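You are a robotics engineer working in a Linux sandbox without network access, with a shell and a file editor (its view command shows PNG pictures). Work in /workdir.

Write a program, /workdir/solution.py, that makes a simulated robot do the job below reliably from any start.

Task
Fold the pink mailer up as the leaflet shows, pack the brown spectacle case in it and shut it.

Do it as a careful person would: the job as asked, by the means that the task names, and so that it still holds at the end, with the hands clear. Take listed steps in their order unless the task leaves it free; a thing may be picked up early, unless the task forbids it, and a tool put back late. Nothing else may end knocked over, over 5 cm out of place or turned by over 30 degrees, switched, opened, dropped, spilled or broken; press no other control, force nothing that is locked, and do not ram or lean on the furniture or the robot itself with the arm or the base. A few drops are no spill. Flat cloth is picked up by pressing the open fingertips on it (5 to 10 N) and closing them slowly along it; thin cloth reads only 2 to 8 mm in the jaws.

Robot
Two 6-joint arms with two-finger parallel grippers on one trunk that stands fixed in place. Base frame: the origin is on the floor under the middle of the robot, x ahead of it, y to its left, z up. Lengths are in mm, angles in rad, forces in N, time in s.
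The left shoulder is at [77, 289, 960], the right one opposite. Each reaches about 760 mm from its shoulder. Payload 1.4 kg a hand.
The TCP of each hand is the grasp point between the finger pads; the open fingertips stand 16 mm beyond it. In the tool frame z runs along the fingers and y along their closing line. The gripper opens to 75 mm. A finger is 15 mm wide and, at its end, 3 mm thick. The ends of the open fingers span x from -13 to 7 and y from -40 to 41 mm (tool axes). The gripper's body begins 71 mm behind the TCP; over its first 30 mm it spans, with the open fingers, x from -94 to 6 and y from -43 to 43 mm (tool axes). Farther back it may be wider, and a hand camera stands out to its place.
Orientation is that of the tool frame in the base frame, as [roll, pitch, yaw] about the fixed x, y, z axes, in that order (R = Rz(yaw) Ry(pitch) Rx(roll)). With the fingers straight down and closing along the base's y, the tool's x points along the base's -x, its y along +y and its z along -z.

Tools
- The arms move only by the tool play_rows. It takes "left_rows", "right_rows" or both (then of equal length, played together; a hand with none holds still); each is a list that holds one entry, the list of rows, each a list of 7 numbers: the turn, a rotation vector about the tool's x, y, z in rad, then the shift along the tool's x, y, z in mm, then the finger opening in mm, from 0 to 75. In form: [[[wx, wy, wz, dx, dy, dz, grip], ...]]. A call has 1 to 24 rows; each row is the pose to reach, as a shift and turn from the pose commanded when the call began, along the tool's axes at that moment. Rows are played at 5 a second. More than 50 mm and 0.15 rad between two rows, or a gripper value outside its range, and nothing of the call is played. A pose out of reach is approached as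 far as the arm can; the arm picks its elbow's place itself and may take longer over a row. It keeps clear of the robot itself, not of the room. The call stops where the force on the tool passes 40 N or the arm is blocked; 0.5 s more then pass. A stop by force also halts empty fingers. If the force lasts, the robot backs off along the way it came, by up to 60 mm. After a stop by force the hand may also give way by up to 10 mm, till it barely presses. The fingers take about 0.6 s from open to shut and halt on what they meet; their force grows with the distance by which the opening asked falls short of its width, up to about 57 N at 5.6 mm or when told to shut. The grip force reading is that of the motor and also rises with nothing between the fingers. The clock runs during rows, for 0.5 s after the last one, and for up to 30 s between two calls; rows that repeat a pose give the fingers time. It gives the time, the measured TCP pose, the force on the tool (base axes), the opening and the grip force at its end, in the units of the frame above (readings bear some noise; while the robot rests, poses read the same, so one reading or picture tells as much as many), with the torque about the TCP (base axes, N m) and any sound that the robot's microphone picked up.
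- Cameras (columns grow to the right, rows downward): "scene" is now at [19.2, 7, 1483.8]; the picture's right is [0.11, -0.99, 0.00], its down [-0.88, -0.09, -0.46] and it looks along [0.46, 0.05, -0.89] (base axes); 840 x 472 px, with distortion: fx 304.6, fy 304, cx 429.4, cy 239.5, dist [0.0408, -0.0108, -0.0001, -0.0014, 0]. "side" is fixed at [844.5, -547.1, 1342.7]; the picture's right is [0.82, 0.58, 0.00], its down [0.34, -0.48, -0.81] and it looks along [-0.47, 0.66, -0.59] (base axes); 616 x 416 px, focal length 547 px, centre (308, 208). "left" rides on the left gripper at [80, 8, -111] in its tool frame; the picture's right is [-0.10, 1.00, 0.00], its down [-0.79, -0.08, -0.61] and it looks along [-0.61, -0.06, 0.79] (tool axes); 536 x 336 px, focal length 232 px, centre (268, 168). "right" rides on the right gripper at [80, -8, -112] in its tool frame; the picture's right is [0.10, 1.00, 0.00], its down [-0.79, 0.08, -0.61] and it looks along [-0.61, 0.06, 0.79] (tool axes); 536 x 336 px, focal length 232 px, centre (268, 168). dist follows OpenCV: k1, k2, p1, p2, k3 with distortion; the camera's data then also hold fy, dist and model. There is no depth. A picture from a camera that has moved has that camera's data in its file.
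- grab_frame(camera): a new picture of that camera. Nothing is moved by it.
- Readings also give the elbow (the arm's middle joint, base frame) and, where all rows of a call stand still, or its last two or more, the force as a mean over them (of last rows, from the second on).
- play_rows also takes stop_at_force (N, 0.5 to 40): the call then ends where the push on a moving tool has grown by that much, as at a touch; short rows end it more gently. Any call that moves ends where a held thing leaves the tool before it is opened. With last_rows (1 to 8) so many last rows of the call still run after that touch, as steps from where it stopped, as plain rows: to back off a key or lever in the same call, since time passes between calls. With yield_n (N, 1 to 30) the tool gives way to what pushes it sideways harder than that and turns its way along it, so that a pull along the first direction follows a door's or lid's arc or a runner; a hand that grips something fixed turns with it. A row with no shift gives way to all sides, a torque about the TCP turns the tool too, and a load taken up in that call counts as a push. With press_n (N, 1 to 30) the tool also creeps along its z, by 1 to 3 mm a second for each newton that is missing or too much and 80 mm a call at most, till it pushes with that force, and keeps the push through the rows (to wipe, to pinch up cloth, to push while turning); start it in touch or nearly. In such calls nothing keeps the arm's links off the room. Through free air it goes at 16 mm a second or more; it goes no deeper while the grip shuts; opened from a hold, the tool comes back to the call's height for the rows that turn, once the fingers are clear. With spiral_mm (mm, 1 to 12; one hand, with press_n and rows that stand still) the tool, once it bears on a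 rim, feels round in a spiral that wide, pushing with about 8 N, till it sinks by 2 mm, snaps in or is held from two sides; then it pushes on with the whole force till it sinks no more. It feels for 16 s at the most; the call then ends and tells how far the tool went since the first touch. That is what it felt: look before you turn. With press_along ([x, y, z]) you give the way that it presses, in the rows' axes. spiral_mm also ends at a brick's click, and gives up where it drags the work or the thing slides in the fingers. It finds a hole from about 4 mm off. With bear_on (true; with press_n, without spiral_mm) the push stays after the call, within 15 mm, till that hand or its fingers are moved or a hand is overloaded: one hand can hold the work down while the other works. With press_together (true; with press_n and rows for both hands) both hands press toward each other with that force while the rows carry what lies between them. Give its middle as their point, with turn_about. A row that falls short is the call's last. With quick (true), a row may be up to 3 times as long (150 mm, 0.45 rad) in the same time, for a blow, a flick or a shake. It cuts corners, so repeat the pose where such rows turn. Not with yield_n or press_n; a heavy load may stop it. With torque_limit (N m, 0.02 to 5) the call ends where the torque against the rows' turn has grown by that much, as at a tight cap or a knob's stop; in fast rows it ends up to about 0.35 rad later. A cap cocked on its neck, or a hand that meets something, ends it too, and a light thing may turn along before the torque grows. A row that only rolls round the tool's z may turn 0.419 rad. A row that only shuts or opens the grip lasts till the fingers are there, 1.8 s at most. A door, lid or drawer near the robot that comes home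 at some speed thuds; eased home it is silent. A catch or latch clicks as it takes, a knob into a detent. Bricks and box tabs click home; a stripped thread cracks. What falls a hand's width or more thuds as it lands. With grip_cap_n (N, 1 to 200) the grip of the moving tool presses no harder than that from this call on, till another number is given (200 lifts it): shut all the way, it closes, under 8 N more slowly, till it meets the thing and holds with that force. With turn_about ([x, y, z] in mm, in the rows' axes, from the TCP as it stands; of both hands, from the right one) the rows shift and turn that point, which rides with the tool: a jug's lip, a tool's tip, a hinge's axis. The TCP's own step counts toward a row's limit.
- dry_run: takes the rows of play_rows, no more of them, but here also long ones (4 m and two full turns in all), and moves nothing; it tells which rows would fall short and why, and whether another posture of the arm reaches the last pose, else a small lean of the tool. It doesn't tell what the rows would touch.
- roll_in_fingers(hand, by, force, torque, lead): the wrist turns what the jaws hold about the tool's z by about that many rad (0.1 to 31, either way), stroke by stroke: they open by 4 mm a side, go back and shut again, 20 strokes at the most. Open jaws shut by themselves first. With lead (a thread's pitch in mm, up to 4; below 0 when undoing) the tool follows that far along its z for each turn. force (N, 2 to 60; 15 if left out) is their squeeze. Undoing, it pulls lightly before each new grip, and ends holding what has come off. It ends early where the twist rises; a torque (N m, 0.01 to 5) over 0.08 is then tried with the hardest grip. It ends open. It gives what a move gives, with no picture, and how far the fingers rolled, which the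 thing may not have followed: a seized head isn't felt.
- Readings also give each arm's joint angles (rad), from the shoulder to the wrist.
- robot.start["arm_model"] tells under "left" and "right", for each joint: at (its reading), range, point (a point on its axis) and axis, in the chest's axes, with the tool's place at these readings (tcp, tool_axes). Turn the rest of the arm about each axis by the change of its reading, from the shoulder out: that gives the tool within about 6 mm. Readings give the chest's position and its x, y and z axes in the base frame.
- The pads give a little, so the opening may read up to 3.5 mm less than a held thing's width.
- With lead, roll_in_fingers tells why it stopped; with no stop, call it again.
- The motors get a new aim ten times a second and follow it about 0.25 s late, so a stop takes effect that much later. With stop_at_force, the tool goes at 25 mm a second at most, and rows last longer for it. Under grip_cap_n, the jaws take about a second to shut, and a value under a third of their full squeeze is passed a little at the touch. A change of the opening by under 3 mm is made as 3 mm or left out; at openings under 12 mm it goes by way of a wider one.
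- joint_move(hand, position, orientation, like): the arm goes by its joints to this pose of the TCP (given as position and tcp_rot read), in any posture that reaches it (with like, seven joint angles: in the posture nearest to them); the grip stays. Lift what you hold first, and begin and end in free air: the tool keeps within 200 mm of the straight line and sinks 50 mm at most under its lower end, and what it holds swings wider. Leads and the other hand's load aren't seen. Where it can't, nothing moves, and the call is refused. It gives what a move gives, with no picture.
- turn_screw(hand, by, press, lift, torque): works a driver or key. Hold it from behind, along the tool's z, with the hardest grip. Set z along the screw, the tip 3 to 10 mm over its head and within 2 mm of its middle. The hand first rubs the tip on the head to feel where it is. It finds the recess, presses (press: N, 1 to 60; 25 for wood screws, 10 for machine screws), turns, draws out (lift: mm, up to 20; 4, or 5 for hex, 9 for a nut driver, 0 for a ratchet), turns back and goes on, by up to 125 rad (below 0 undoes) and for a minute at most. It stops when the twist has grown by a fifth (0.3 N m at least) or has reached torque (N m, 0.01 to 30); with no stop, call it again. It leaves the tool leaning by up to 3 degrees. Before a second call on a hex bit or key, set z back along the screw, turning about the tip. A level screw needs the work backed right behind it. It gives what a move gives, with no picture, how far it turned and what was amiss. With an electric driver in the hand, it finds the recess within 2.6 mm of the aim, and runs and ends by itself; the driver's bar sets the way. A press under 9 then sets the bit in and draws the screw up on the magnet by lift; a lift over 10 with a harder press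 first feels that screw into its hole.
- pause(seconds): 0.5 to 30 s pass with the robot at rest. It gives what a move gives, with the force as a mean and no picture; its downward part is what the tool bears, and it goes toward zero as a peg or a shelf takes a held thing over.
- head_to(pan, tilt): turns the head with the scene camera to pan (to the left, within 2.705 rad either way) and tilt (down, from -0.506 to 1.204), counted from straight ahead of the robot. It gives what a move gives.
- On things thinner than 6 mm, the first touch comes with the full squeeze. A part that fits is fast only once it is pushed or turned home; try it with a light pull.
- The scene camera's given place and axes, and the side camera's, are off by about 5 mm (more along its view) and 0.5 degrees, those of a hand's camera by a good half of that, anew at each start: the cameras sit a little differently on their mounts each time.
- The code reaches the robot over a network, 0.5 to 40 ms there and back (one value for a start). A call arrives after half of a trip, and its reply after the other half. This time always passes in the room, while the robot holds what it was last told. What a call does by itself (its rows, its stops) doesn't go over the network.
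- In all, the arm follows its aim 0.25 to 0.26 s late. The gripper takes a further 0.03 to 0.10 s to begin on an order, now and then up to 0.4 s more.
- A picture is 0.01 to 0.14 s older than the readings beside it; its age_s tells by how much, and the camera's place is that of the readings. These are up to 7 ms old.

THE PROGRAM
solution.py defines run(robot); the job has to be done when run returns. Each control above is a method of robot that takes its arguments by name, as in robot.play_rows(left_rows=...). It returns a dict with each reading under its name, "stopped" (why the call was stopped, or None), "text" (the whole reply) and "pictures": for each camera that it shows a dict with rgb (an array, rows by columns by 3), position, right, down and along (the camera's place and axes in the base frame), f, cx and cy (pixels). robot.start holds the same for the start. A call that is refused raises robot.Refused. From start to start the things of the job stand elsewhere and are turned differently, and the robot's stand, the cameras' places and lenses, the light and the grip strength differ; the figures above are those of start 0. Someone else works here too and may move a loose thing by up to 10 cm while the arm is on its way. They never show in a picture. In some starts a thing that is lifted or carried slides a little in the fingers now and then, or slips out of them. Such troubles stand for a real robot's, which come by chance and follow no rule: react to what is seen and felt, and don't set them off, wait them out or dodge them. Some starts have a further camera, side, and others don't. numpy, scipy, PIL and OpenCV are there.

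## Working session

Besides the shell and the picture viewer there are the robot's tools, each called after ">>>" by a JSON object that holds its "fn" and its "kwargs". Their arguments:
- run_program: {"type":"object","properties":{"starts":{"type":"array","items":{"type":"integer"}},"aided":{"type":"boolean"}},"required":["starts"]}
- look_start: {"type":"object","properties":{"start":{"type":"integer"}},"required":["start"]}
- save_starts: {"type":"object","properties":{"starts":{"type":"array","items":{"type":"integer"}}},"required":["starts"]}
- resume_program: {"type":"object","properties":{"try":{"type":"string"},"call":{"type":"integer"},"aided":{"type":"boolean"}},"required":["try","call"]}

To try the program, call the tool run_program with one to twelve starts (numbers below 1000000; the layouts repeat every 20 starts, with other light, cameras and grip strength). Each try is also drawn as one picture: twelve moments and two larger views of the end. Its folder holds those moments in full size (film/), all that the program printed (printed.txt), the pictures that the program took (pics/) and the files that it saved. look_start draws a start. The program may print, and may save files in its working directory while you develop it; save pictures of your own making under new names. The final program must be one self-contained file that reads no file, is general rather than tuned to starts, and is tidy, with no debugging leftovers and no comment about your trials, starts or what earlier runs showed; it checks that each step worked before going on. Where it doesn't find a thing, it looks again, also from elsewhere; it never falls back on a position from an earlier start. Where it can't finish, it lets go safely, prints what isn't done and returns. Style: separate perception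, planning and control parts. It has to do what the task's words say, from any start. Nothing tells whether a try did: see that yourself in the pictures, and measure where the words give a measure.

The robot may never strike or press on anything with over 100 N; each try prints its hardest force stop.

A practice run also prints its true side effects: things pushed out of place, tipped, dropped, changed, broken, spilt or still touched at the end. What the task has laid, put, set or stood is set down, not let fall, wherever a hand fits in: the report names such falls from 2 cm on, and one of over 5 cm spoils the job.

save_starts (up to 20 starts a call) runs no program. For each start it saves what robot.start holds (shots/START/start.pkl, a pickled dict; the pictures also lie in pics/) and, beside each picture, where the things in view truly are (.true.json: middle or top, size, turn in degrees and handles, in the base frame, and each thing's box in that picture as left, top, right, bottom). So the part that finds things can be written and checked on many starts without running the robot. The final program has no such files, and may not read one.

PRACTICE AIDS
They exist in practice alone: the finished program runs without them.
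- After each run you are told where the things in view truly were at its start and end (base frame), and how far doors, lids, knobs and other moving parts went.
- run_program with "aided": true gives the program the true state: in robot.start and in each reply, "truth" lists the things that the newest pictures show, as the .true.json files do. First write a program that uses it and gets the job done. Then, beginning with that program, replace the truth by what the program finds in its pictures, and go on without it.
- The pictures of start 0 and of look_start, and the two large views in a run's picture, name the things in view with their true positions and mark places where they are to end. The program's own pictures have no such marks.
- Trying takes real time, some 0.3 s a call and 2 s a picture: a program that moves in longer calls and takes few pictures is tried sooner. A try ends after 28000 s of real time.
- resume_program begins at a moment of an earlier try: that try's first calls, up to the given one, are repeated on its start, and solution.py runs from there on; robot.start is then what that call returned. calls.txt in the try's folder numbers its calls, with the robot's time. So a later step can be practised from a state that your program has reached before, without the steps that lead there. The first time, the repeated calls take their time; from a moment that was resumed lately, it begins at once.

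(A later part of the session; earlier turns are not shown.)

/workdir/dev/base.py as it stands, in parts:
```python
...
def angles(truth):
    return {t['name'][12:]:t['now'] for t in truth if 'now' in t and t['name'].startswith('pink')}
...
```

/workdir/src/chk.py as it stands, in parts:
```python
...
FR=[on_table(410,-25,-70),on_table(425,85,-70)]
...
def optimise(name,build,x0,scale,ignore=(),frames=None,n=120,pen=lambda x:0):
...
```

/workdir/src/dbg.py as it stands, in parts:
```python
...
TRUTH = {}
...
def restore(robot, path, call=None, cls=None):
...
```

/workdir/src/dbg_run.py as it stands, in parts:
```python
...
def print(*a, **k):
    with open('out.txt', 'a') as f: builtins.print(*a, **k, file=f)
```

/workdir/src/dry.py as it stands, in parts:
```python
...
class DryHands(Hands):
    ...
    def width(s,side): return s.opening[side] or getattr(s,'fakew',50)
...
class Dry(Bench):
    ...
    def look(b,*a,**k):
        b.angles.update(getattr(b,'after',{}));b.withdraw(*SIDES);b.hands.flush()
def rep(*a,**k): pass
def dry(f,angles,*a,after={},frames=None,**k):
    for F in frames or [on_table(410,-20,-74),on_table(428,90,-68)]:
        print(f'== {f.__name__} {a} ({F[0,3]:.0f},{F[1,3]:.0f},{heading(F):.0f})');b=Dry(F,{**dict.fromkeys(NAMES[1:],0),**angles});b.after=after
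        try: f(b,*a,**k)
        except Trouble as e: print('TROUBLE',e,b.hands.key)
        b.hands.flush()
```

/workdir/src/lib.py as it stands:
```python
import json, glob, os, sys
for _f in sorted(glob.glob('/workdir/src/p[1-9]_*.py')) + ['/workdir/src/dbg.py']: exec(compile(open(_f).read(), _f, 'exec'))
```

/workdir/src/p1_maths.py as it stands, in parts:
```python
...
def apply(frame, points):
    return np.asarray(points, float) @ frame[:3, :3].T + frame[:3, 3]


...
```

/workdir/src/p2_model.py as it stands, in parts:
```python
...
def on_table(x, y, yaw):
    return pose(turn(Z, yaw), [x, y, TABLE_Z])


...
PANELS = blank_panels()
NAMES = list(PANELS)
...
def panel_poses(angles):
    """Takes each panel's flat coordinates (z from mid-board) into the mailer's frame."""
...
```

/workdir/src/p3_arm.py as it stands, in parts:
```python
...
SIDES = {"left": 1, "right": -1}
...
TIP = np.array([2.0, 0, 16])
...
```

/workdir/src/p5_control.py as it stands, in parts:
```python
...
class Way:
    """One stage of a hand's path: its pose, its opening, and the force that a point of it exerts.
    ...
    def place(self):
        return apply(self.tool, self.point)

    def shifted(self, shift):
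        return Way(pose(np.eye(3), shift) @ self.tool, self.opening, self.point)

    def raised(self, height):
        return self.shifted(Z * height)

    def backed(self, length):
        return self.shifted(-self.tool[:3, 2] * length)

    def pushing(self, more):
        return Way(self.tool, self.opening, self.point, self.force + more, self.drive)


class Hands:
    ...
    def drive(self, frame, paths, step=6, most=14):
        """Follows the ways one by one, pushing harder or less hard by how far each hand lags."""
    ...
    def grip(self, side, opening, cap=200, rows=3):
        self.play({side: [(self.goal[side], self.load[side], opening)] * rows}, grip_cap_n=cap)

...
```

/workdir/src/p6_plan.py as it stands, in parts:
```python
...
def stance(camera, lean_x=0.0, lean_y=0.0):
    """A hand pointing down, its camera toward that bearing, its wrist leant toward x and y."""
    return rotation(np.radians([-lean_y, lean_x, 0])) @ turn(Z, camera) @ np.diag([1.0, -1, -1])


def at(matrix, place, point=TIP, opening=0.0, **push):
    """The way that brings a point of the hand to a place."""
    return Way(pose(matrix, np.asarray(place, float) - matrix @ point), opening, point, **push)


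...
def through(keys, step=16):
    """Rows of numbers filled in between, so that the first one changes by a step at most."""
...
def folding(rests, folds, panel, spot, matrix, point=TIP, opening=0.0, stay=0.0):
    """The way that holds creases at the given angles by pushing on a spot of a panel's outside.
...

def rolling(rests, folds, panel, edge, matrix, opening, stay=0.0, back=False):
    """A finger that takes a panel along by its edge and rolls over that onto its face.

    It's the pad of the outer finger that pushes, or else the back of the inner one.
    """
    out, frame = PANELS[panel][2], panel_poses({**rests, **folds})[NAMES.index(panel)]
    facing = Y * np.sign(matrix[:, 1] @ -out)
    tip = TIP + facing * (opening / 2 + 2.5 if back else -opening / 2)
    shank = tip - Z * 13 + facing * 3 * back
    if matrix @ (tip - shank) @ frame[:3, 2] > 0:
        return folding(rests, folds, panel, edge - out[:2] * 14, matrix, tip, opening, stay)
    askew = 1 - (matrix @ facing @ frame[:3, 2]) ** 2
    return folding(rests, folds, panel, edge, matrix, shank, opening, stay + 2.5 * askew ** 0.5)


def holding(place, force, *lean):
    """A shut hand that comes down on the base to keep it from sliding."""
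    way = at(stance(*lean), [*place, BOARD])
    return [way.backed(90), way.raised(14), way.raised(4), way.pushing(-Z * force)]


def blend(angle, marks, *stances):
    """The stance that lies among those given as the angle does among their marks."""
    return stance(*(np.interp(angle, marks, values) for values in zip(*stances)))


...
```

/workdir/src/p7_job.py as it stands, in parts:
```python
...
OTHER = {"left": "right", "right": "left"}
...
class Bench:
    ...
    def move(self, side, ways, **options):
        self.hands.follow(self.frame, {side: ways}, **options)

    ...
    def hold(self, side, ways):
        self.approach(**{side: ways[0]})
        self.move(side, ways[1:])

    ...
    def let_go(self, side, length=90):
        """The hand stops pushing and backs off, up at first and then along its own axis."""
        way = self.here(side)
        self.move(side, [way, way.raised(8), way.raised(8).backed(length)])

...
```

>>> {"fn": "resume_program", "kwargs": {"try": "033_start0", "call": 302, "aided": true}}

```text
start 0: the program ran to its end; ended at 601 s after 72 calls; force stops 0; side effects: none; picture: runs/035_start0/film.png
truly, at the start (base frame, mm): pink mailer middle [401.0, 27.0, 741.0], turned -80.0 degrees; brown spectacle case middle [606.0, -123.0, 756.0], turned -175.0 degrees; pink mailer inside top [405.0, 28.0, 743.0], turned -80.0 degrees; pink mailer left front ear middle [301.0, 131.0, 741.0], turned to -0.0 degrees (shut 90.0, open 0.0); pink mailer left outer wall middle [380.0, 149.0, 741.0], turned to -0.0 degrees (shut 90.0, open 0.0); pink mailer front wall middle [321.0, 13.0, 741.0], turned to 0.0 degrees (shut 90.0, open 0.0); pink mailer left wall top middle [375.0, 178.0, 741.0], turned to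 0.0 degrees (shut 90.0, open 0.0); pink mailer left inner wall middle [370.0, 206.0, 741.0], turned to 0.0 degrees (shut 90.0, open 0.0); pink mailer right front ear middle [342.0, -105.0, 741.0], turned to -0.0 degrees (shut 90.0, open 0.0); pink mailer left back ear middle [460.0, 159.0, 741.0], turned to 0.0 degrees (shut 90.0, open 0.0); pink mailer right wall top middle [428.0, -123.0, 741.0], turned to 0.0 degrees (shut 90.0, open 0.0); pink mailer right outer wall middle [423.0, -95.0, 741.0], turned to -0.0 degrees (shut 90.0, open 0.0); pink mailer back wall middle [482.0, 41.0, 741.0], turned to -0.0 degrees (shut 90.0, open 0.0); pink mailer right inner wall middle [433.0, -151.0, 741.0], turned to 0.0 degrees (shut 90.0, open 0.0); pink mailer left lid wing middle [544.0, 159.0, 741.0], turned to 0.0 degrees (shut 90.0, open 0.0); pink mailer right back ear middle [501.0, -77.0, 741.0], turned to 0.0 degrees (shut 90.0, open 0.0)
truly, at the end (base frame, mm): pink mailer middle [402.0, -27.0, 741.0], turned -77.0 degrees; brown spectacle case middle [620.0, -301.0, 756.0], turned 173.0 degrees; pink mailer inside top [406.0, -26.0, 743.0], turned -77.0 degrees; pink mailer left lid wing middle [480.0, 99.0, 838.0], turned to -0.4 degrees (shut 90.0, open 0.0); pink mailer right front ear middle [382.0, -132.0, 773.0], turned to 82.8 degrees (shut 90.0, open 0.0); pink mailer right inner wall middle [442.0, -202.0, 750.0], turned to 20.4 degrees (shut 90.0, open 0.0); pink mailer right lid wing middle [527.0, -107.0, 838.0], turned to 0.0 degrees (shut 90.0, open 0.0); pink mailer tuck flap middle [536.0, 3.0, 906.0], turned to -0.0 degrees (shut 90.0, open 0.0); pink mailer right wall top middle [436.0, -176.0, 742.0], turned to -0.3 degrees (shut 90.0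, open 0.0); pink mailer left back ear middle [424.0, 79.0, 774.0], turned to 81.7 degrees (shut 90.0, open 0.0); pink mailer right back ear middle [468.0, -114.0, 774.0], turned to 80.5 degrees (shut 90.0, open 0.0); pink mailer right outer wall middle [430.0, -148.0, 742.0], turned to 0.2 degrees (shut 90.0, open 0.0); pink mailer lid middle [503.0, -4.0, 837.0], turned to 0.1 degrees (shut 90.0, open 0.0); pink mailer left front ear middle [338.0, 60.0, 773.0], turned to 80.3 degrees (shut 90.0, open 0.0); pink mailer left inner wall middle [362.0, 149.0, 749.0], turned to 16.9 degrees (shut 90.0, open 0.0); pink mailer left wall top middle [368.0, 122.0, 742.0], turned to -0.5 degrees (shut 90.0, open 0.0)
truly, parts that move: pink mailer left front ear turns from 90 (shut) to 0 (open) degrees: -0 at the start, -3.6 to 154.8 on the way, 80.3 at the end; pink mailer left outer wall turns from 90 (shut) to 0 (open) degrees: -0 at the start, -0 to 0.1 on the way, 0.1 at the end; pink mailer front wall turns from 90 (shut) to 0 (open) degrees: 0 at the start, 0 to 78.2 on the way, 68.2 at the end; pink mailer left wall top turns from 90 (shut) to 0 (open) degrees: 0 at the start, -0.5 to 0 on the way, -0.5 at the end; pink mailer left inner wall turns from 90 (shut) to 0 (open) degrees: 0 at the start, 0 to 16.9 on the way, 16.9 at the end; pink mailer right front ear turns from 90 (shut) to 0 (open) degrees: -0 at the start, -3.6 to 156.3 on the way, 82.8 at the end; pink mailer left back ear turns from 90 (shut) to 0 (open) degrees: 0 at the start, -3.4 to 156.7 on the way, 81.7 at the end; pink mailer right wall top turns from 90 (shut) to 0 (open) degrees: 0 at the start, -0.3 to 0 on the way, -0.3 at the end
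```

```bash
cd /workdir/runs; cat $(ls -d * | tail -1)/out.txt | cut -c1-150
```

```text
  l [-147.   66.   23.] err [ 1. -1. -3.] F0+0 box [ 0. -0.  0.] 
  l [-147.   47.   22.] err [-1. -0. -2.] F0+0 box [ 0. -0.  0.] LBE=13
  l [-138.   31.   24.] err [-0. -0. -2.] F1+0 box [ 0. -0.  0.] LBE=33
  l [-120.   20.   20.] err [ 0. -1. -1.] F1+0 box [ 0. -0.  0.] LBE=56
  l [-105.   13.   24.] err [ 1. -1. -0.] F1-0 box [ 0. -0.  0.] LBE=78 back=74
  l [-86.  15.  27.] err [2. 0. 1.] F1-1 box [ 0. -0.  0.] LBE=101 back=70
  l [-75.  29.  32.] err [2. 1. 1.] F2-1 box [ 0. -0.  0.] LBE=121 back=68
  l [-63.  39.  33.] err [2. 3. 2.] F2-2 box [ 0. -0.  0.] LBE=142 back=68
  l [-60.  43.  29.] err [0. 0. 0.] F2-2 box [ 0. -0.  0.] LBE=151
  l [-56.  46.  28.] err [ 2. -0.  1.] F2-2 box [ 0. -0.  0.] LBE=157
end     l t513 tip [-58.  43.  25.] err [ 2. -0.  1.] rot 0 f [-2. -1.  0.] w0/41N box [ 0. -0.  0.] LI=17 LFE=-4 RI=20 RFE=-4 LBE=157 front=78 RBE=-3
  l [-147.  -64.   17.] err [0. 0. 0.] F0-0 box [ 0. -0.  0.] LFE=-1 LBE=82
  l [-147.  -51.   17.] err [-1. -5. -2.] F0+1 box [ 0. -0.  0.] LFE=13
  l [-134.  -23.   26.] err [3. 7. 2.] F0-0 box [ 0. -0.  0.] LFE=48 front=77
  l [-121.  -22.   21.] err [-1. -0. -2.] F1-0 box [ 0. -0.  0.] LFE=59
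  l [-106.  -14.   24.] err [-1.  2. -2.] F1-0 box [ 0. -0.  0.] LFE=78 front=76
  l [-87. -15.  28.] err [ 2.  1. -0.] F1-1 box [ 0. -0.  0.] LFE=100 front=72
  l [-77. -31.  26.] err [ 2. -1.  0.] F2-1 box [ 0. -0.  0.] LFE=118
  l [-68. -40.  23.] err [ 1. -2. -1.] F2-2 box [ 0. -0.  0.] LFE=138 front=71
  l [-64. -45.  22.] err [ 1. -2. -1.] F3-2 box [ 0. -0.  0.] LFE=148 front=70
  l [-63. -48.  21.] err [ 0. -2. -1.] F3-2 box [ 0. -0.  0.] LFE=155
end     l t533 tip [-60. -43.  23.] err [ 0. -2. -1.] rot 0 f [-0. -1.  2.] w0/42N box [ 0. -0.  0.] LI=17 LFE=155 RI=20 RFE=-4 LBE=82 front=70 RBE=-3
LOOK11 call 338 t544 at 414,-15,-76 moved [-0. -0.  0.] vs [-0. -0. -0.] 0.85 LI=17 LFE=80 RI=20 RFE=-4 LBE=82 front=69 RBE=-3 back=67
  r [146.  66.  13.] err [-1. -0. -2.] F0+0 box [0. 0. 0.] RBE=1
  r [145.  55.  34.] err [-1. -1. -3.] F0+0 box [0. 0. 0.] RBE=15 back=72
  r [138.  37.  33.] err [-0. -0. -4.] F1+0 box [0. 0. 0.] RBE=33 back=74
  r [118.  28.  25.] err [-1. -0. -3.] F1+0 box [0. 0. 0.] RBE=56
  r [102.  19.  30.] err [-3. -2. -2.] F1-1 box [0. 0. 0.] RBE=81
  r [88. 19. 33.] err [-1. -1. -1.] F1-1 box [0. 0. 0.] RBE=99
  r [72. 24. 32.] err [-1. -1. -1.] F2-1 box [0. 0. 0.] RBE=120 back=72
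  r [64. 42. 33.] err [-3.  0.  1.] F2-1 box [0. 0. 0.] RBE=140 back=67
  r [60. 50. 33.] err [-2.  2.  3.] F2-1 box [0. 0. 0.] RBE=150 back=64
  r [58. 49. 28.] err [-1. -2. -2.] F2-1 box [0. 0. 0.] RBE=154
end     r t571 tip [58. 45. 25.] err [-1. -2. -2.] rot 0 f [ 1. -2.  1.] w0/44N box [0. 0. 0.] LI=17 LFE=80 RI=20 RFE=-4 LBE=82 front=70 RBE=154 back=
  r [148. -67.  16.] err [-0.  0. -1.] F0+0 box [0. 0. 0.] RFE=-2 RBE=80
  r [144. -51.  18.] err [-1. -3. -3.] F0+1 box [0. 0. 0.] RFE=17 front=71
  r [137. -33.  27.] err [-1.  0. -1.] F1+1 box [0. 0. 0.] RFE=41
  r [123. -20.  34.] err [-1.  1.  1.] F1+0 box [0. 0. 0.] RFE=62
  r [102. -18.  32.] err [-3.  1.  1.] F1-0 box [0. 0. 0.] RFE=83
  r [ 88. -31.  31.] err [-2. -1.  0.] F2-1 box [0. 0. 0.] RFE=101
  r [ 78. -34.  30.] err [-1.  0. -1.] F2-1 box [0. 0. 0.] RFE=118
  r [ 68. -42.  28.] err [-1. -0. -1.] F2-1 box [0. 0. 0.] RFE=136 front=69
  r [ 62. -52.  24.] err [-2. -6. -3.] F2-2 box [0. 0. 0.] RFE=156 front=68
  r [ 62. -51.  23.] err [ 1. -2. -3.] F2-2 box [0. 0. 0.] RFE=156
end     r t592 tip [ 61. -45.  24.] err [ 1. -2. -3.] rot 0 f [ 0. -0.  0.] w0/44N box [0. 0. 0.] LI=17 LFE=80 RI=20 RFE=156 LBE=82 front=68 RBE=80 ba
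LOOK12 call 374 t601 at 414,-15,-76 moved [ 0.  0. -1.] vs [-0.  0. -1.] 0.90 LI=17 LFE=80 RI=20 RFE=83 LBE=82 front=67 RBE=80 back=64
```

```bash
cd /workdir/src; cat >> p6_plan.py <<'E'


WALL_STANCE = stance(270, 0, -30)
WALL_HOLDS = {"left": ((-62, -3), 16, 186, -20, 0), "right": ((48, 0), 16, -5, 26, -4)}


def roll_up_ways(rests, side):
    """The back of the inner finger pushes the side flap's edge up and in, until it lies level."""
    names = [f"{side} {part}" for part in ("outer", "top", "inner")]
    first = np.array([rests[name] for name in names])
    ways = []
    for _, *angles in through([(20, 0, 0, 20), (75, 28, 20, 27), (130, 57, 34, 39), (180, 78, 50, 52)], 14):
        folds = dict(zip(names, np.maximum(angles, first)))
        way = rolling(rests, folds, names[2], np.array([-206.5 * SIDES[side], 0]), WALL_STANCE, 60, back=True)
        ways.append(way.raised(max(0, 4 - apply(way.tool, TIP)[2])).pushing(way.force, way.drive))
    return ways


def roll_over_ways(side):
    """Astride the outer wall, the jaws close as they take the inner wall down."""
    return [at(WALL_STANCE, [-95 * SIDES[side], 0, height], opening=opening, force=-Z * press, drive=-Z)
            for height, opening, press in ((54, 58, 3), (46, 54, 4), (38, 46, 4), (30, 36, 3),
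                                           (23, 26, 2), (17, 17, 1), (15, 14, 0))]
E
python3 - <<'E'
s=open('p5_control.py').read()
s=s.replace('''    def pushing(self, more):
        return Way(self.tool, self.opening, self.point, self.force + more, self.drive)''','''    def pushing(self, more, drive=0):
        return Way(self.tool, self.opening, self.point, self.force + more, self.drive + drive)''')
open('p5_control.py','w').write(s)
E
cat >> p8_steps.py <<'E'


def roll_side_wall(bench, side):
    """Stands the outer wall up and rolls the inner one over the ears, till its tabs click."""
    rests, out = dict(bench.angles), -X * SIDES[side]
    bench.hold(OTHER[side], holding(*WALL_HOLDS[OTHER[side]]))
    up, over = roll_up_ways(rests, side), roll_over_ways(side)
    beside = up[0].shifted(out * 12)
    bench.hold(side, [beside.raised(100), beside.raised(15), beside])
    bench.drive(**{side: up})
    rep(bench, side, 'level', cams=('side',))
    bench.drive(**{side: over})
    rep(bench, side, 'down', cams=('side',))
    for cap in (12, 25, 40):
        bench.hands.grip(side, 0, cap, 6)
        rep(bench, side, 'squeeze', cams=('side',))
    bench.hands.grip(side, 30)
    here = bench.here(side)
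    bench.move(side, [here.raised(70), here.raised(70).backed(50)])
    bench.let_go(OTHER[side])
    bench.look()
E
cat > /tmp/e2.py <<'E'
exec(open('/workdir/src/dry.py').read())
R={'front':70,'back':80,'lid':0,'left inner':17,'right inner':19,**{f'{s} {p} ear':82 for s in SIDES for p in ('front','back')}}
L={f'right {p}':90 for p in ('outer','top','inner')}
dry(roll_side_wall,R,'right',after=L)
dry(roll_side_wall,{**R,**L,'back':86,'front':86},'left')
for w in roll_up_ways({**dict.fromkeys(NAMES,0),**R},'right'): print(apply(w.tool,TIP).round(0),w.place().round(0),w.force.round(1),w.drive.round(1))
E
python3 /tmp/e2.py;  grep -n "" p8_steps.py | sed -n '146,170p'
```

```text
== roll_side_wall ('right',) (410,-20,-74)
  roll_side_wall:149 n36 rlim=3@1 llim=5@13
  roll_side_wall:152 n19 r:RI=6@19
  roll_side_wall:153 n39 r:RI=-4@2 arms=18@39
  roll_side_wall:155 n13 r:RFE=-0@13 r:RBE=-0@13 arms=4@9
  roll_side_wall:158 n18 r:RFE=-9@1 r:RBE=-4@1 arms=10@1
  roll_side_wall:160 n3 r:RFE=7@1 r:RBE=7@1 arms=10@1
  roll_side_wall:162 n11 r:RFE=7@1 r:RBE=7@1 arms=4@1
  roll_side_wall:163 n14 arms=15@13
  roll_side_wall:164 n14 llim=1@14 l:tuck=4@7 rlim=2@14 arms=18@5
== roll_side_wall ('right',) (428,90,-68)
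  roll_side_wall:149 n38 rlim=10@13 llim=8@14
  roll_side_wall:152 n21 r:RI=6@21
  roll_side_wall:153 n39 r:RI=-4@2 arms=18@39
  roll_side_wall:155 n13 r:RFE=-0@13 r:RBE=-0@13 arms=4@9
  roll_side_wall:158 n18 r:RFE=-9@1 r:RBE=-4@1 arms=10@1
  roll_side_wall:160 n3 r:RFE=7@1 r:RBE=7@1 arms=10@1
  roll_side_wall:162 n11 r:RFE=7@1 r:RBE=7@1 arms=4@1
  roll_side_wall:163 n14 arms=15@13
  roll_side_wall:164 n12 llim=4@12 l:tuck=-2@5 l:LW=5@5
== roll_side_wall ('left',) (410,-20,-74)
  roll_side_wall:149 n34 llim=2@1 rlim=7@14 r:tuck=5@34 r:RT=7@34 r:RI=7@34
  roll_side_wall:152 n20 lbeam=-0@19 l:LI=6@20
  roll_side_wall:153 n40 lbeam=1@1 l:LI=-3@3 arms=16@40
  roll_side_wall:155 n13 l:LFE=-0@13 l:LBE=-0@13 arms=5@13
  roll_side_wall:158 n18 l:LFE=-8@1 l:LBE=-3@1 arms=5@1
  roll_side_wall:160 n3 l:LFE=7@1 l:LBE=7@1 arms=5@1
  roll_side_wall:162 n11 l:LFE=7@1 l:LBE=7@1 arms=11@3
  roll_side_wall:163 n14 r:tuck=5@1 r:RT=7@1 r:RI=7@1 arms=19@11
  roll_side_wall:164 n15 llim=1@15 rlim=2@15 r:tuck=4@1 arms=14@1
== roll_side_wall ('left',) (428,90,-68)
  roll_side_wall:149 n30 llim=4@1 r:tuck=6@30 r:RT=7@30 r:RI=7@30
  roll_side_wall:152 n21 lbeam=-5@20 l:LI=6@21
  roll_side_wall:153 n40 lbeam=-4@1 l:LI=-3@3 arms=16@40
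  roll_side_wall:155 n13 l:LFE=-0@13 l:LBE=-0@13 arms=5@13
  roll_side_wall:158 n18 l:LFE=-8@1 l:LBE=-3@1 arms=5@1
  roll_side_wall:160 n3 l:LFE=7@1 l:LBE=7@1 arms=5@1
  roll_side_wall:162 n11 l:LFE=7@1 l:LBE=7@1 arms=11@3
  roll_side_wall:163 n14 r:tuck=6@1 r:RT=7@1 r:RI=7@1 arms=19@11
  roll_side_wall:164 n16 llim=4@16 arms=20@3
[239.   6.   6.] [204.   0.  17.] [-2.4  0.  -0.8] [-0.3  0.   0.9]
[234.   6.  24.] [198.   0.  36.] [-1.9  0.  -1. ] [-0.6  0.   0.8]
[225.   6.  41.] [189.   0.  53.] [-1.5  0.  -1.1] [-0.7  0.   0.7]
[213.   6.  56.] [177.   0.  67.] [-1.   0.  -0.9] [-0.9  0.   0.5]
[198.   6.  67.] [162.   0.  79.] [-0.7  0.  -0.6] [-1.   0.   0.3]
[182.   6.  76.] [146.   0.  87.] [-0.6  0.  -0.1] [-1.  0.  0.]
[164.   6.  81.] [129.   0.  92.] [-0.6  0.  -0.7] [-1.   0.  -0.2]
[150.  -0.  81.] [118.   0.  81.] [-1.   0.  -0.6] [-0.9  0.  -0.4]
[136.  -0.  80.] [104.   0.  80.] [-1.   0.  -0.8] [-0.8  0.  -0.6]
[126.  -0.  77.] [93.  0. 77.] [-1.  0. -1.] [-0.6  0.  -0.8]
[116.  -0.  72.] [83.  0. 72.] [-1.   0.  -1.3] [-0.4  0.  -0.9]
[108.  -0.  66.] [75.  0. 66.] [-0.9  0.  -1.5] [-0.2  0.  -1. ]
[101.  -0.  59.] [68.  0. 59.] [-0.8  0.  -1.7] [-0.  0. -1.]
146:def roll_side_wall(bench, side):
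147:    """Stands the outer wall up and rolls the inner one over the ears, till its tabs click."""
148:    rests, out = dict(bench.angles), -X * SIDES[side]
149:    bench.hold(OTHER[side], holding(*WALL_HOLDS[OTHER[side]]))
150:    up, over = roll_up_ways(rests, side), roll_over_ways(side)
151:    beside = up[0].shifted(out * 12)
152:    bench.hold(side, [beside.raised(100), beside.raised(15), beside])
153:    bench.drive(**{side: up})
154:    rep(bench, side, 'level', cams=('side',))
155:    bench.drive(**{side: over})
156:    rep(bench, side, 'down', cams=('side',))
157:    for cap in (12, 25, 40):
158:        bench.hands.grip(side, 0, cap, 6)
159:        rep(bench, side, 'squeeze', cams=('side',))
160:    bench.hands.grip(side, 30)
161:    here = bench.here(side)
162:    bench.move(side, [here.raised(70), here.raised(70).backed(50)])
163:    bench.let_go(OTHER[side])
164:    bench.look()
```

```bash
cd /workdir/src; python3 - <<'E'
s=open('p6_plan.py').read()
s=s.replace('''    for _, *angles in through''','''    for total, *angles in through''')
s=s.replace('''        way = rolling(rests, folds, names[2], np.array([-206.5 * SIDES[side], 0]), WALL_STANCE, 60, back=True)''','''        matrix = blend(total, [30, 100], (270, 0, -8), (270, 0, -30))
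        way = rolling(rests, folds, names[2], np.array([-206.5 * SIDES[side], 0]), matrix, 60, back=True)''')
open('p6_plan.py','w').write(s)
E
cat > /tmp/e5.py <<'E'
exec(open('/workdir/src/chk.py').read())
FR[:]=[on_table(412,-20,-74),on_table(428,90,-68)]
R={**dict.fromkeys(NAMES[1:],0),'front':80,'back':84,'lid':0,'left inner':17,'right inner':19,**{f'{s} {p} ear':82 for s in SIDES for p in ('front','back')}}
side=sys.argv[1];other=OTHER[side]
for done in (0,1):
    RR={**R,**({f'{other} {p}':90 for p in ('outer','top','inner','front ear','back ear')} if done else {})}
    W=[roll_up_ways(RR,side)[-1],*roll_over_ways(side)[2::4]];s=SIDES[side]
    def b(x):
        h=at(stance(*x[:3]),[np.clip(x[3],-75,75),np.clip(x[4],-15,15),2.8]);return [({side:w,other:h},RR) for w in W]+[({other:h.raised(8).backed(80)},RR)]
    x0=np.array([270,25*s,-25,50*s,0.]);sc=np.array([15,6,6,8,5])
    optimise(f'{side} done{done}',b,x0,sc,tuple(f'{side[0]}:{n}' for n in NAMES),n=200,pen=lambda x:.3*np.sum(((x-x0)/sc)**2)**.5)
E
python3 /tmp/e5.py left & python3 /tmp/e5.py right; wait
```

```text
== right done0 [236, -13, -27, -50, -8] -3
  (412,-20,-74) l:front=4@0 arms=18@2 r:right front ear=-2@2 r:right back ear=-2@2
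  (428,90,-68) l:front=4@0 arms=18@2 r:right front ear=-2@2 r:right back ear=-2@2
== right done1 [256, -1, -32, -45, -4] -1
  (412,-20,-74) arms=12@2 r:right front ear=-2@2 r:right back ear=-2@2
  (428,90,-68) arms=5@2 r:right front ear=-2@2 r:right back ear=-2@2
== left done0 [272, 2, -25, 60, -9] 13
  (412,-20,-74) l:left front ear=-2@2 l:left back ear=-2@2
  (428,90,-68) l:left front ear=-2@2 l:left back ear=-2@2
== left done1 [295, 9, -23, 45, -13] -2
  (412,-20,-74) r:front=8@0 r:lid=6@0 arms=17@2 l:left front ear=-2@2 l:left back ear=-2@2
  (428,90,-68) r:front=8@0 r:lid=6@0 arms=15@2 l:left front ear=-2@2 l:left back ear=-2@2
```

```bash
cd /workdir/src; python3 - <<'E'
s=open('p6_plan.py').read()
s=s.replace('''WALL_HOLDS = {"left": ((-62, -3), 16, 186, -20, 0), "right": ((48, 0), 16, -5, 26, -4)}
''','''

def astride(side, height, opening, **push):
    return at(WALL_STANCE, [-95 * SIDES[side], 0, height], opening=opening, **push)
''')
s=s.replace("[at(WALL_STANCE, [-95 * SIDES[side], 0, height], opening=opening, force=-Z * press, drive=-Z)","[astride(side, height, opening, force=-Z * press, drive=-Z)")
open('p6_plan.py','w').write(s)
s=open('p8_steps.py').read()
s=s.replace('''def roll_side_wall(bench, side):''','''def hold_side(bench, side):
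    """A hand holds its own side of the mailer: by the wall if that is made, else by the flap."""
    if bench.angles[f"{side} inner"] < 80:
        bench.hold(side, holding((-126 * SIDES[side], 0), 16, 270, -8 * SIDES[side], -18))
        return
    bench.hold(side, [astride(side, 120, 32), astride(side, 22, 32)])
    bench.hands.grip(side, 0, 20, 5)
    bench.move(side, [astride(side, 22, 0, force=-Z * 10)])


def release_side(bench, side):
    if bench.hands.width(side) > 4:
        bench.move(side, [bench.here(side)])
        bench.hands.grip(side, 30)
    here = bench.here(side)
    bench.move(side, [here, here.raised(70), here.raised(70).backed(50)])


def roll_side_wall(bench, side):''')
s=s.replace('''    bench.hold(OTHER[side], holding(*WALL_HOLDS[OTHER[side]]))
''','''    hold_side(bench, OTHER[side])
''')
s=s.replace('''    bench.hands.grip(side, 30)
    here = bench.here(side)
    bench.move(side, [here.raised(70), here.raised(70).backed(50)])
    bench.let_go(OTHER[side])
''','''    release_side(bench, side)
    release_side(bench, OTHER[side])
''')
open('p8_steps.py','w').write(s)
E
python3 /tmp/e2.py | grep -v '^\['; cat > x_b.py <<'E'
def run(robot):
    b = restore(robot, '/workdir/runs/035_start0/s12.pkl')
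    try:
        TRUTH['verbose'] = 1
        roll_side_wall(b, 'right')
        if b.angles['right inner'] > 80: roll_side_wall(b, 'left')
    except Trouble as e: print('TROUBLE', e)
E
./mk x_b.py
```

```text
== roll_side_wall ('right',) (410,-20,-74)
  hold_side:149 n42 rlim=3@1 llim=4@13 l:lid=4@40 l:LW=-1@40
  roll_side_wall:170 n23 rlim=11@1 r:RI=8@23
  roll_side_wall:171 n39 r:RI=-3@2
  roll_side_wall:173 n13 r:RFE=-0@13 r:RBE=-0@13
  roll_side_wall:176 n18 r:RFE=-9@1 r:RBE=-4@1
  release_side:158 n1 r:RFE=-9@1 r:RBE=-4@1
  release_side:159 n3 r:RFE=7@1 r:RBE=7@1
  release_side:161 n12 r:RFE=7@1 r:RBE=7@1
  release_side:158 n5 l:lid=4@1 l:LW=-1@1
  release_side:159 n3 l:lid=4@1 l:LI=8@1 l:LFE=-5@1 l:LBE=-1@1 l:LW=-1@1
  release_side:161 n12 l:lid=4@1 l:LI=8@1 l:LFE=-5@1 l:LBE=-1@1 l:LW=-1@1
  roll_side_wall:180 n15 llim=1@15 rlim=2@15
== roll_side_wall ('right',) (428,90,-68)
  hold_side:149 n44 rlim=10@13 llim=7@14 l:lid=4@42 l:LW=-1@42
  roll_side_wall:170 n30 rlim=10@1 r:RI=8@30
  roll_side_wall:171 n39 r:RI=-3@2
  roll_side_wall:173 n13 r:RFE=-0@13 r:RBE=-0@13
  roll_side_wall:176 n18 r:RFE=-9@1 r:RBE=-4@1
  release_side:158 n1 r:RFE=-9@1 r:RBE=-4@1
  release_side:159 n3 r:RFE=7@1 r:RBE=7@1
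  release_side:161 n12 r:RFE=7@1 r:RBE=7@1
  release_side:158 n5 l:lid=4@1 l:LW=-1@1
  release_side:159 n3 l:lid=4@1 l:LI=8@1 l:LFE=-5@1 l:LBE=-1@1 l:LW=-1@1
  release_side:161 n12 l:lid=4@1 l:LI=8@1 l:LFE=-5@1 l:LBE=-1@1 l:LW=-1@1
  roll_side_wall:180 n15 llim=4@15
== roll_side_wall ('left',) (410,-20,-74)
  hold_side:151 n34 llim=2@1 rlim=7@14 r:RFE=7@34 r:RBE=7@34
  hold_side:152 n5 r:RO=-4@1 r:RT=-5@1 r:RI=-5@1 r:RFE=-6@1 r:RBE=-1@1
  hold_side:153 n3 r:RO=-4@1 r:RT=-5@1 r:RI=-5@1 r:RFE=-6@1 r:RBE=-1@1
  roll_side_wall:170 n19 l:LI=8@19
  roll_side_wall:171 n40 l:LI=-3@3
  roll_side_wall:173 n13 l:LFE=-0@13 l:LBE=-0@13
  roll_side_wall:176 n18 l:LFE=-8@1 l:LBE=-3@1
  release_side:158 n1 l:LFE=-8@1 l:LBE=-3@1
  release_side:159 n3 l:LFE=6@1 l:LBE=6@1
  release_side:161 n12 l:LFE=6@1 l:LBE=6@1
  release_side:158 n3 r:RO=-4@1 r:RT=-5@1 r:RI=-5@1 r:RFE=-6@1 r:RBE=-1@1
  release_side:159 n3 r:RFE=7@1 r:RBE=7@1
  release_side:161 n12 r:RFE=7@1 r:RBE=7@1
  roll_side_wall:180 n15 llim=1@15 rlim=2@15
== roll_side_wall ('left',) (428,90,-68)
  hold_side:151 n28 llim=4@1 r:RFE=7@28 r:RBE=7@28
  hold_side:152 n5 r:RO=-4@1 r:RT=-5@1 r:RI=-5@1 r:RFE=-6@1 r:RBE=-1@1
  hold_side:153 n3 r:RO=-4@1 r:RT=-5@1 r:RI=-5@1 r:RFE=-6@1 r:RBE=-1@1
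  roll_side_wall:170 n17 l:LI=8@17
  roll_side_wall:171 n40 l:LI=-3@3
  roll_side_wall:173 n13 l:LFE=-0@13 l:LBE=-0@13
  roll_side_wall:176 n18 l:LFE=-8@1 l:LBE=-3@1
  release_side:158 n1 l:LFE=-8@1 l:LBE=-3@1
  release_side:159 n3 l:LFE=6@1 l:LBE=6@1
  release_side:161 n12 l:LFE=6@1 l:LBE=6@1
  release_side:158 n3 r:RO=-4@1 r:RT=-5@1 r:RI=-5@1 r:RFE=-6@1 r:RBE=-1@1
  release_side:159 n3 r:RFE=7@1 r:RBE=7@1
  release_side:161 n12 r:RFE=7@1 r:RBE=7@1
  roll_side_wall:180 n16 llim=4@16
```

```bash
cd /workdir/src; sed -i 's/16, 270, -8 \* SIDES\[side\], -18))/16, 270, -5 * SIDES[side], -27))/' p8_steps.py; python3 /tmp/e2.py | grep hold_side:149; ./mk x_b.py
```

```text
  hold_side:149 n43 rlim=3@1 llim=4@13 l:LFE=5@43
  hold_side:149 n46 rlim=10@13 llim=7@14 l:LFE=5@46
```

>>> {"fn": "resume_program", "kwargs": {"try": "035_start0", "call": 374, "aided": true}}

```text
start 0: the program ran to its end; ended at 656 s after 40 calls; force stops 0; side effects: none; picture: runs/036_start0/film.png
truly, at the start (base frame, mm): pink mailer middle [401.0, 27.0, 741.0], turned -80.0 degrees; brown spectacle case middle [606.0, -123.0, 756.0], turned -175.0 degrees; pink mailer inside top [405.0, 28.0, 743.0], turned -80.0 degrees; pink mailer left front ear middle [301.0, 131.0, 741.0], turned to -0.0 degrees (shut 90.0, open 0.0); pink mailer left outer wall middle [380.0, 149.0, 741.0], turned to -0.0 degrees (shut 90.0, open 0.0); pink mailer front wall middle [321.0, 13.0, 741.0], turned to 0.0 degrees (shut 90.0, open 0.0); pink mailer left wall top middle [375.0, 178.0, 741.0], turned to 0.0 degrees (shut 90.0, open 0.0); pink mailer left inner wall middle [370.0, 206.0, 741.0], turned to 0.0 degrees (shut 90.0, open 0.0); pink mailer right front ear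 middle [342.0, -105.0, 741.0], turned to -0.0 degrees (shut 90.0, open 0.0); pink mailer left back ear middle [460.0, 159.0, 741.0], turned to 0.0 degrees (shut 90.0, open 0.0); pink mailer right wall top middle [428.0, -123.0, 741.0], turned to 0.0 degrees (shut 90.0, open 0.0); pink mailer right outer wall middle [423.0, -95.0, 741.0], turned to -0.0 degrees (shut 90.0, open 0.0); pink mailer back wall middle [482.0, 41.0, 741.0], turned to -0.0 degrees (shut 90.0, open 0.0); pink mailer right inner wall middle [433.0, -151.0, 741.0], turned to 0.0 degrees (shut 90.0, open 0.0); pink mailer left lid wing middle [544.0, 159.0, 741.0], turned to 0.0 degrees (shut 90.0, open 0.0); pink mailer right back ear middle [501.0, -77.0, 741.0], turned to 0.0 degrees (shut 90.0, open 0.0)
truly, at the end (base frame, mm): pink mailer middle [402.0, -27.0, 742.0], turned -77.0 degrees; brown spectacle case middle [620.0, -301.0, 756.0], turned 173.0 degrees; pink mailer inside top [406.0, -26.0, 743.0], turned -77.0 degrees; pink mailer left lid wing middle [480.0, 99.0, 838.0], turned to -0.4 degrees (shut 90.0, open 0.0); pink mailer right inner wall middle [440.0, -193.0, 774.0], turned to 38.8 degrees (shut 90.0, open 0.0); pink mailer right front ear middle [383.0, -132.0, 773.0], turned to 82.7 degrees (shut 90.0, open 0.0); pink mailer right wall top middle [436.0, -175.0, 754.0], turned to -0.7 degrees (shut 90.0, open 0.0); pink mailer right lid wing middle [527.0, -106.0, 838.0], turned to 0.0 degrees (shut 90.0, open 0.0); pink mailer tuck flap middle [536.0, 4.0, 905.0], turned to -0.0 degrees (shut 90.0, open 0.0); pink mailer right outer wall middle [429.0, -147.0, 747.0], turned to 13.0 degrees (shut 90.0, open 0.0); pink mailer right back ear middle [468.0, -113.0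, 774.0], turned to 80.4 degrees (shut 90.0, open 0.0); pink mailer left back ear middle [424.0, 79.0, 774.0], turned to 81.6 degrees (shut 90.0, open 0.0); pink mailer lid middle [502.0, -4.0, 837.0], turned to 0.1 degrees (shut 90.0, open 0.0); pink mailer left inner wall middle [362.0, 149.0, 749.0], turned to 16.9 degrees (shut 90.0, open 0.0); pink mailer left front ear middle [339.0, 60.0, 773.0], turned to 80.2 degrees (shut 90.0, open 0.0); pink mailer left wall top middle [368.0, 122.0, 742.0], turned to 0.3 degrees (shut 90.0, open 0.0)
truly, parts that move: pink mailer left front ear turns from 90 (shut) to 0 (open) degrees: -0 at the start, -3.6 to 154.8 on the way, 80.2 at the end; pink mailer left outer wall turns from 90 (shut) to 0 (open) degrees: -0 at the start, -0 to 4 on the way, -0 at the end; pink mailer front wall turns from 90 (shut) to 0 (open) degrees: 0 at the start, 0 to 78.2 on the way, 69.9 at the end; pink mailer left wall top turns from 90 (shut) to 0 (open) degrees: 0 at the start, -0.5 to 0.3 on the way, 0.3 at the end; pink mailer left inner wall turns from 90 (shut) to 0 (open) degrees: 0 at the start, 0 to 16.9 on the way, 16.9 at the end; pink mailer right front ear turns from 90 (shut) to 0 (open) degrees: -0 at the start, -3.6 to 156.3 on the way, 82.7 at the end; pink mailer left back ear turns from 90 (shut) to 0 (open) degrees: 0 at the start, -3.4 to 156.7 on the way, 81.6 at the end; pink mailer right wall top turns from 90 (shut) to 0 (open) degrees: 0 at the start, -0.7 to 13.7 on the way, -0.7 at the end
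```

```bash
cd /workdir/runs; cat $(ls -d * | tail -1)/out.txt | cut -c1-200
```

```text
  r [202.  -0.  16.] err [-2. -0. -2.] F2+0 box [ 0. -0.  1.] front=68
  r [196.   0.  32.] err [-3.  0. -4.] F2+1 box [ 0. -0.  1.] RI=30 RT=4 RO=3
  r [187.  -0.  49.] err [-2. -0. -4.] F2+1 box [ 0. -0.  1.] RI=36 RT=7 RO=8
  r [176.  -1.  65.] err [-1. -1. -2.] F1+1 box [ 0. -0.  1.] LO=1 RI=44 RT=10 RO=11
  r [165.  -1.  77.] err [ 2. -1. -2.] F1+1 box [ 0. -0.  1.] LO=3 RI=48 RT=12 RO=13 back=62 lid=5
  r [144.  -1.  85.] err [-2. -1. -2.] F1+1 box [ 0. -0.  1.] LO=4 RI=66 RT=14 RO=16 lid=6
  r [131.  -2.  88.] err [ 2. -2. -4.] F1+1 box [ 0. -0.  1.] RI=75 RO=21
  r [115.   4.  81.] err [-3.  4.  1.] F1+1 box [ 0. -0.  1.] LO=3 RI=78 RT=12 RO=37 lid=5
  r [96. -3. 78.] err [-8. -3. -2.] F1-1 box [ 0. -0.  1.] LO=-0 RI=39 RT=-1 RO=13 back=64 lid=0
  r [89. -2. 76.] err [-4. -2. -1.] F1-1 box [ 0. -0.  1.] 
  r [80.  1. 72.] err [-3.  1. -0.] F2-2 box [ 0. -0.  1.] 
  r [71.  1. 66.] err [-4.  1. -0.] F2-2 box [ 0. -0.  1.] 
  r [63. -0. 59.] err [-6. -0.  0.] F2-2 box [ 0. -0.  1.] 
level   r t632 tip [95.  0. 58.] err [-6.  0. -0.] rot 1 f [-0. -0.  2.] w60/0N box [ 0. -0.  1.] LI=17 LFE=80 RI=39 RFE=83 LBE=82 RO=13 front=68 RBE=80 back=64
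  r [95. -8. 44.] err [  0.  -8. -10.] F3-2 box [ 0. -0.  1.] 
  r [95. -7. 38.] err [ 0. -7. -8.] F4-4 box [ 0. -0.  1.] 
  r [95. -1. 35.] err [-0. -1. -3.] F4-4 box [ 0. -0.  1.] 
  r [94.  1. 31.] err [-1.  1.  1.] F3-3 box [ 0. -0.  1.] 
  r [94.  2. 25.] err [-1.  2.  2.] F2-2 box [ 0. -0.  1.] 
  r [94.  2. 19.] err [-1.  2.  2.] F1-1 box [ 0. -0.  1.] 
  r [94.  4. 17.] err [-1.  4.  2.] F0+0 box [ 0. -0.  1.] RFE=84 front=70
down    r t639 tip [94.  4. 17.] err [-1.  4.  2.] rot 1 f [ 1. -1.  2.] w14/0N box [ 0. -0.  1.] LI=17 LFE=80 RI=39 RFE=84 LBE=82 RO=13 front=70 RBE=80 back=64
squeeze r t641 tip [94.  5. 17.] err [-1.  5.  2.] rot 1 f [ 1. -1.  0.] w0/44N box [ 0. -0.  1.] LI=17 LFE=80 RI=39 RFE=83 LBE=82 RO=13 front=70 RBE=80 back=64
squeeze r t643 tip [94.  5. 17.] err [-1.  5.  2.] rot 1 f [-0.  0.  1.] w0/44N box [ 0. -0.  1.] LI=17 LFE=80 RI=39 RFE=83 LBE=82 RO=13 front=70 RBE=80 back=64
squeeze r t645 tip [94.  5. 17.] err [-1.  5.  2.] rot 1 f [ 0. -0.  1.] w0/44N box [ 0. -0.  1.] LI=17 LFE=80 RI=39 RFE=83 LBE=82 RO=13 front=70 RBE=80 back=64
LOOK13 call 414 t655 at 413,-15,-76 moved [ 0.  0. -0.] vs [-0.  0. -1.] 0.90 LI=17 LFE=80 RI=39 RFE=83 LBE=82 RO=13 front=69 RBE=80 back=64
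```

```bash
cd /workdir/src; python3 - <<'E'
s=open('p6_plan.py').read()
a=s.index('def rolling(');b=s.index('def holding(')
s=s[:a]+'''def rolling(rests, folds, panel, edge, matrix, opening, stay=0.0, depth=13, back=False):
    """A finger that takes a panel along by its edge and rolls over that onto its face.

    It reaches past the edge by the depth, and pushes with the pad of the outer finger
    or else with the back of the inner one.
    """
    out, frame = PANELS[panel][2], panel_poses({**rests, **folds})[NAMES.index(panel)]
    facing = Y * np.sign(matrix[:, 1] @ -out)
    tip = TIP + facing * (opening / 2 + 2.5 if back else -opening / 2)
    shank = tip + depth * (0.27 * back * facing - Z)
    if matrix @ (tip - shank) @ frame[:3, 2] > 0:
        return folding(rests, folds, panel, edge - out[:2] * depth, matrix, tip, opening, stay)
    askew = 1 - (matrix @ facing @ frame[:3, 2]) ** 2
    return folding(rests, folds, panel, edge, matrix, shank, opening, stay + 2.5 * askew ** 0.5)


'''+s[b:]
a=s.index('WALL_STANCE =')
s=s[:a]+'''WALL_STANCE = stance(270, 0, -30)
WALL_HOLDS = {"left": ((-60, -6), 17, 250, -10, -27), "right": ((50, -10), 17, 285, 6, -24)}


def astride(side, height, opening, out=95, **push):
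    return at(WALL_STANCE, [-out * SIDES[side], 0, height], opening=opening, **push)


def roll_up_ways(rests, side):
    """The back of the inner finger pushes the side flap's edge up and in, until it lies level."""
    names = [f"{side} {part}" for part in ("outer", "top", "inner")]
    first, ways = np.array([rests[name] for name in names]), []
    for total, *angles in through([(20, 0, 0, 20), (45, 2, 3, 40), (90, 29, 14, 47), (135, 59, 24, 52),
                                   (180, 81, 38, 61)], 14):
        way = rolling(rests, dict(zip(names, np.maximum(angles, first))), names[2],
                      np.array([-206.5 * SIDES[side], 0]),
                      blend(total, [30, 100], (270, 0, -8), (270, 0, -30)), 60, depth=23, back=True)
        ways.append(way.raised(max(0, 4 - apply(way.tool, TIP)[2])).pushing(way.force, way.drive))
    return ways


def roll_over_ways(side):
    """Astride the outer wall, the jaws close as they take the inner wall down."""
    return [astride(side, height, opening, out, force=-Z * press, drive=-Z)
            for height, opening, out, press in ((54, 60, 107, 4), (48, 54, 102, 5), (43, 44, 97, 5),
                                                (37, 38, 95, 4), (30, 29, 95, 3), (24, 20, 95, 2),
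                                                (17, 15, 95, 2))]
'''
open('p6_plan.py','w').write(s)
s=open('p8_steps.py').read()
a=s.index('def hold_side')
s=s[:a]+'''def roll_side_wall(bench, side):
    """Stands the outer wall up and rolls the inner one over the ears, till its tabs click."""
    rests, out = dict(bench.angles), -X * SIDES[side]
    bench.hold(OTHER[side], holding(*WALL_HOLDS[OTHER[side]]))
    up, over = roll_up_ways(rests, side), roll_over_ways(side)
    beside = up[0].shifted(out * 12)
    bench.hold(side, [beside.raised(100), beside.raised(15), beside])
    bench.drive(**{side: up})
    rep(bench, side, 'level', cams=('side',))
    bench.drive(**{side: over})
    rep(bench, side, 'down', cams=('side',))
    for cap in (12, 25, 40):
        bench.hands.grip(side, 0, cap, 6)
        rep(bench, side, 'squeeze', cams=('side',))
    bench.hands.grip(side, 30)
    here = bench.here(side)
    bench.move(side, [here, here.raised(70), here.raised(70).backed(50)])
    bench.let_go(OTHER[side])
    bench.look()
'''
open('p8_steps.py','w').write(s)
E
cat > /tmp/e5.py <<'E'
exec(open('/workdir/src/chk.py').read())
FR[:]=[on_table(412,-20,-74),on_table(428,90,-68)]
R={**dict.fromkeys(NAMES[1:],0),'front':75,'back':80,'lid':0,'left inner':17,'right inner':19,**{f'{s} {p} ear':82 for s in SIDES for p in ('front','back')}}
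side=sys.argv[1];other=OTHER[side];done=side=='left'
RR={**R,**({**{f'{other} {p}':90 for p in ('outer','top','inner','front ear','back ear')},'front':86,'back':86} if done else {})}
W=[roll_up_ways(RR,side)[-1],*roll_over_ways(side)[2::4]];s=SIDES[side]
def b(x):
    h=at(stance(*x[:3]),[np.clip(x[3],-80,80),np.clip(x[4],-20,20),2.8]);return [({side:w,other:h},RR) for w in W]+[({other:h.raised(8).backed(80)},RR)]
for x0 in ([270-20*s*-1,10*s,-25,55*s,0.],[270,5*s,-25,58*s,5.]):
    x0=np.array(x0);sc=np.array([15,6,6,8,5])
    optimise(f'{side} done{done}',b,x0,sc,tuple(f'{side[0]}:{n}' for n in NAMES),n=300,pen=lambda x:.05*np.sum(((x-x0)/sc)**2)**.5)
E
python3 /tmp/e5.py left & python3 /tmp/e5.py right; wait
```

```text
== left doneTrue [271, -2, -27, 59, -8] 5
  (412,-20,-74) arms=14@2 l:left front ear=-1@2 l:left back ear=-1@2
  (428,90,-68) arms=10@2 l:left front ear=-1@2 l:left back ear=-1@2
== left doneTrue [267, 0, -25, 58, -13] 11
  (412,-20,-74) arms=23@2 l:left front ear=-1@2 l:left back ear=-1@2
  (428,90,-68) arms=19@2 l:left front ear=-1@2 l:left back ear=-1@2
== right doneFalse [255, -2, -28, -60, -6] 10
  (412,-20,-74) arms=20@2 r:right front ear=-1@2 r:right back ear=-1@2
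  (428,90,-68) arms=17@2 r:right front ear=-1@2 r:right back ear=-1@2
== right doneFalse [272, 0, -23, -64, -5] 12
  (412,-20,-74) arms=23@0 r:right front ear=-1@2 r:right back ear=-1@2
  (428,90,-68) arms=23@0 r:right front ear=-1@2 r:right back ear=-1@2
```

```bash
cd /workdir/src; sed -i 's/^WALL_HOLDS = .*/WALL_HOLDS = {"left": ((-64, -6), 17, 270, 0, -23), "right": ((58, -12), 17, 268, 0, -24)}/' p6_plan.py; python3 /tmp/e2.py | grep -v 'FE=.*BE=.*@[0-9]*$'; ./mk x_b.py
```

```text
== roll_side_wall ('right',) (410,-20,-74)
  roll_side_wall:149 n41 rlim=3@1 llim=4@13 l:LFE=7@41
  roll_side_wall:152 n23 rlim=11@1
  roll_side_wall:153 n36 r:RI=-4@3
  roll_side_wall:163 n14 l:LFE=7@1
  roll_side_wall:164 n16 llim=1@16 rlim=2@16 arms=19@9
== roll_side_wall ('right',) (428,90,-68)
  roll_side_wall:149 n43 rlim=10@13 llim=6@14 l:LFE=7@43
  roll_side_wall:152 n30 rlim=10@1
  roll_side_wall:153 n36 r:RI=-4@3
  roll_side_wall:163 n14 l:LFE=7@1
  roll_side_wall:164 n17 llim=4@17
== roll_side_wall ('left',) (410,-20,-74)
  roll_side_wall:149 n40 llim=2@1 rlim=7@14 r:lid=7@40 r:RO=8@40 r:RT=8@40 r:RI=8@40
  roll_side_wall:153 n37 l:LI=-4@4
  roll_side_wall:163 n14 r:lid=7@1 r:RO=8@1 r:RT=8@1 r:RI=8@1
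  roll_side_wall:164 n15 llim=1@15 rlim=2@15 arms=15@5
== roll_side_wall ('left',) (428,90,-68)
  roll_side_wall:149 n33 llim=4@1 r:lid=7@33 r:RO=8@33 r:RT=8@33 r:RI=8@33
  roll_side_wall:153 n37 l:LI=-4@4
  roll_side_wall:163 n14 r:lid=7@1 r:RO=8@1 r:RT=8@1 r:RI=8@1
  roll_side_wall:164 n16 llim=4@16 arms=17@7
[243.   3.   4.] [204.   0.  27.] [-2.4  0.  -0.8] [-0.3  0.   0.9]
[238.   4.   6.] [199.   0.  28.] [-2.9  0.  -1.4] [-0.5  0.   0.8]
[231.   5.  16.] [193.   0.  38.] [-2.8  0.  -1.8] [-0.7  0.   0.7]
[223.   6.  30.] [185.   0.  52.] [-2.1  0.  -1.7] [-0.8  0.   0.6]
[213.   8.  42.] [174.   0.  64.] [-1.6  0.  -1.5] [-0.9  0.   0.4]
[201.   9.  52.] [163.   0.  74.] [-1.2  0.  -1.1] [-1.   0.   0.2]
[188.  10.  61.] [150.   0.  81.] [-1.   0.  -0.6] [-1.  0. -0.]
[174.  11.  67.] [135.   0.  87.] [-0.8  0.  -1.1] [-1.   0.  -0.2]
[162.  -0.  69.] [129.   0.  69.] [-1.5  0.  -1.2] [-0.9  0.  -0.4]
[151.  -0.  72.] [118.   0.  72.] [-1.4  0.  -1.3] [-0.8  0.  -0.6]
[140.  -0.  73.] [107.   0.  73.] [-1.3  0.  -1.4] [-0.7  0.  -0.7]
[131.  -0.  71.] [98.  0. 71.] [-1.2  0.  -1.6] [-0.6  0.  -0.8]
[122.  -0.  68.] [90.  0. 68.] [-1.1  0.  -1.8] [-0.4  0.  -0.9]
[115.  -0.  64.] [82.  0. 64.] [-1.  0. -2.] [-0.2  0.  -1. ]
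[108.  -0.  60.] [76.  0. 60.] [-0.9  0.  -2.2] [-0.  0. -1.]
```

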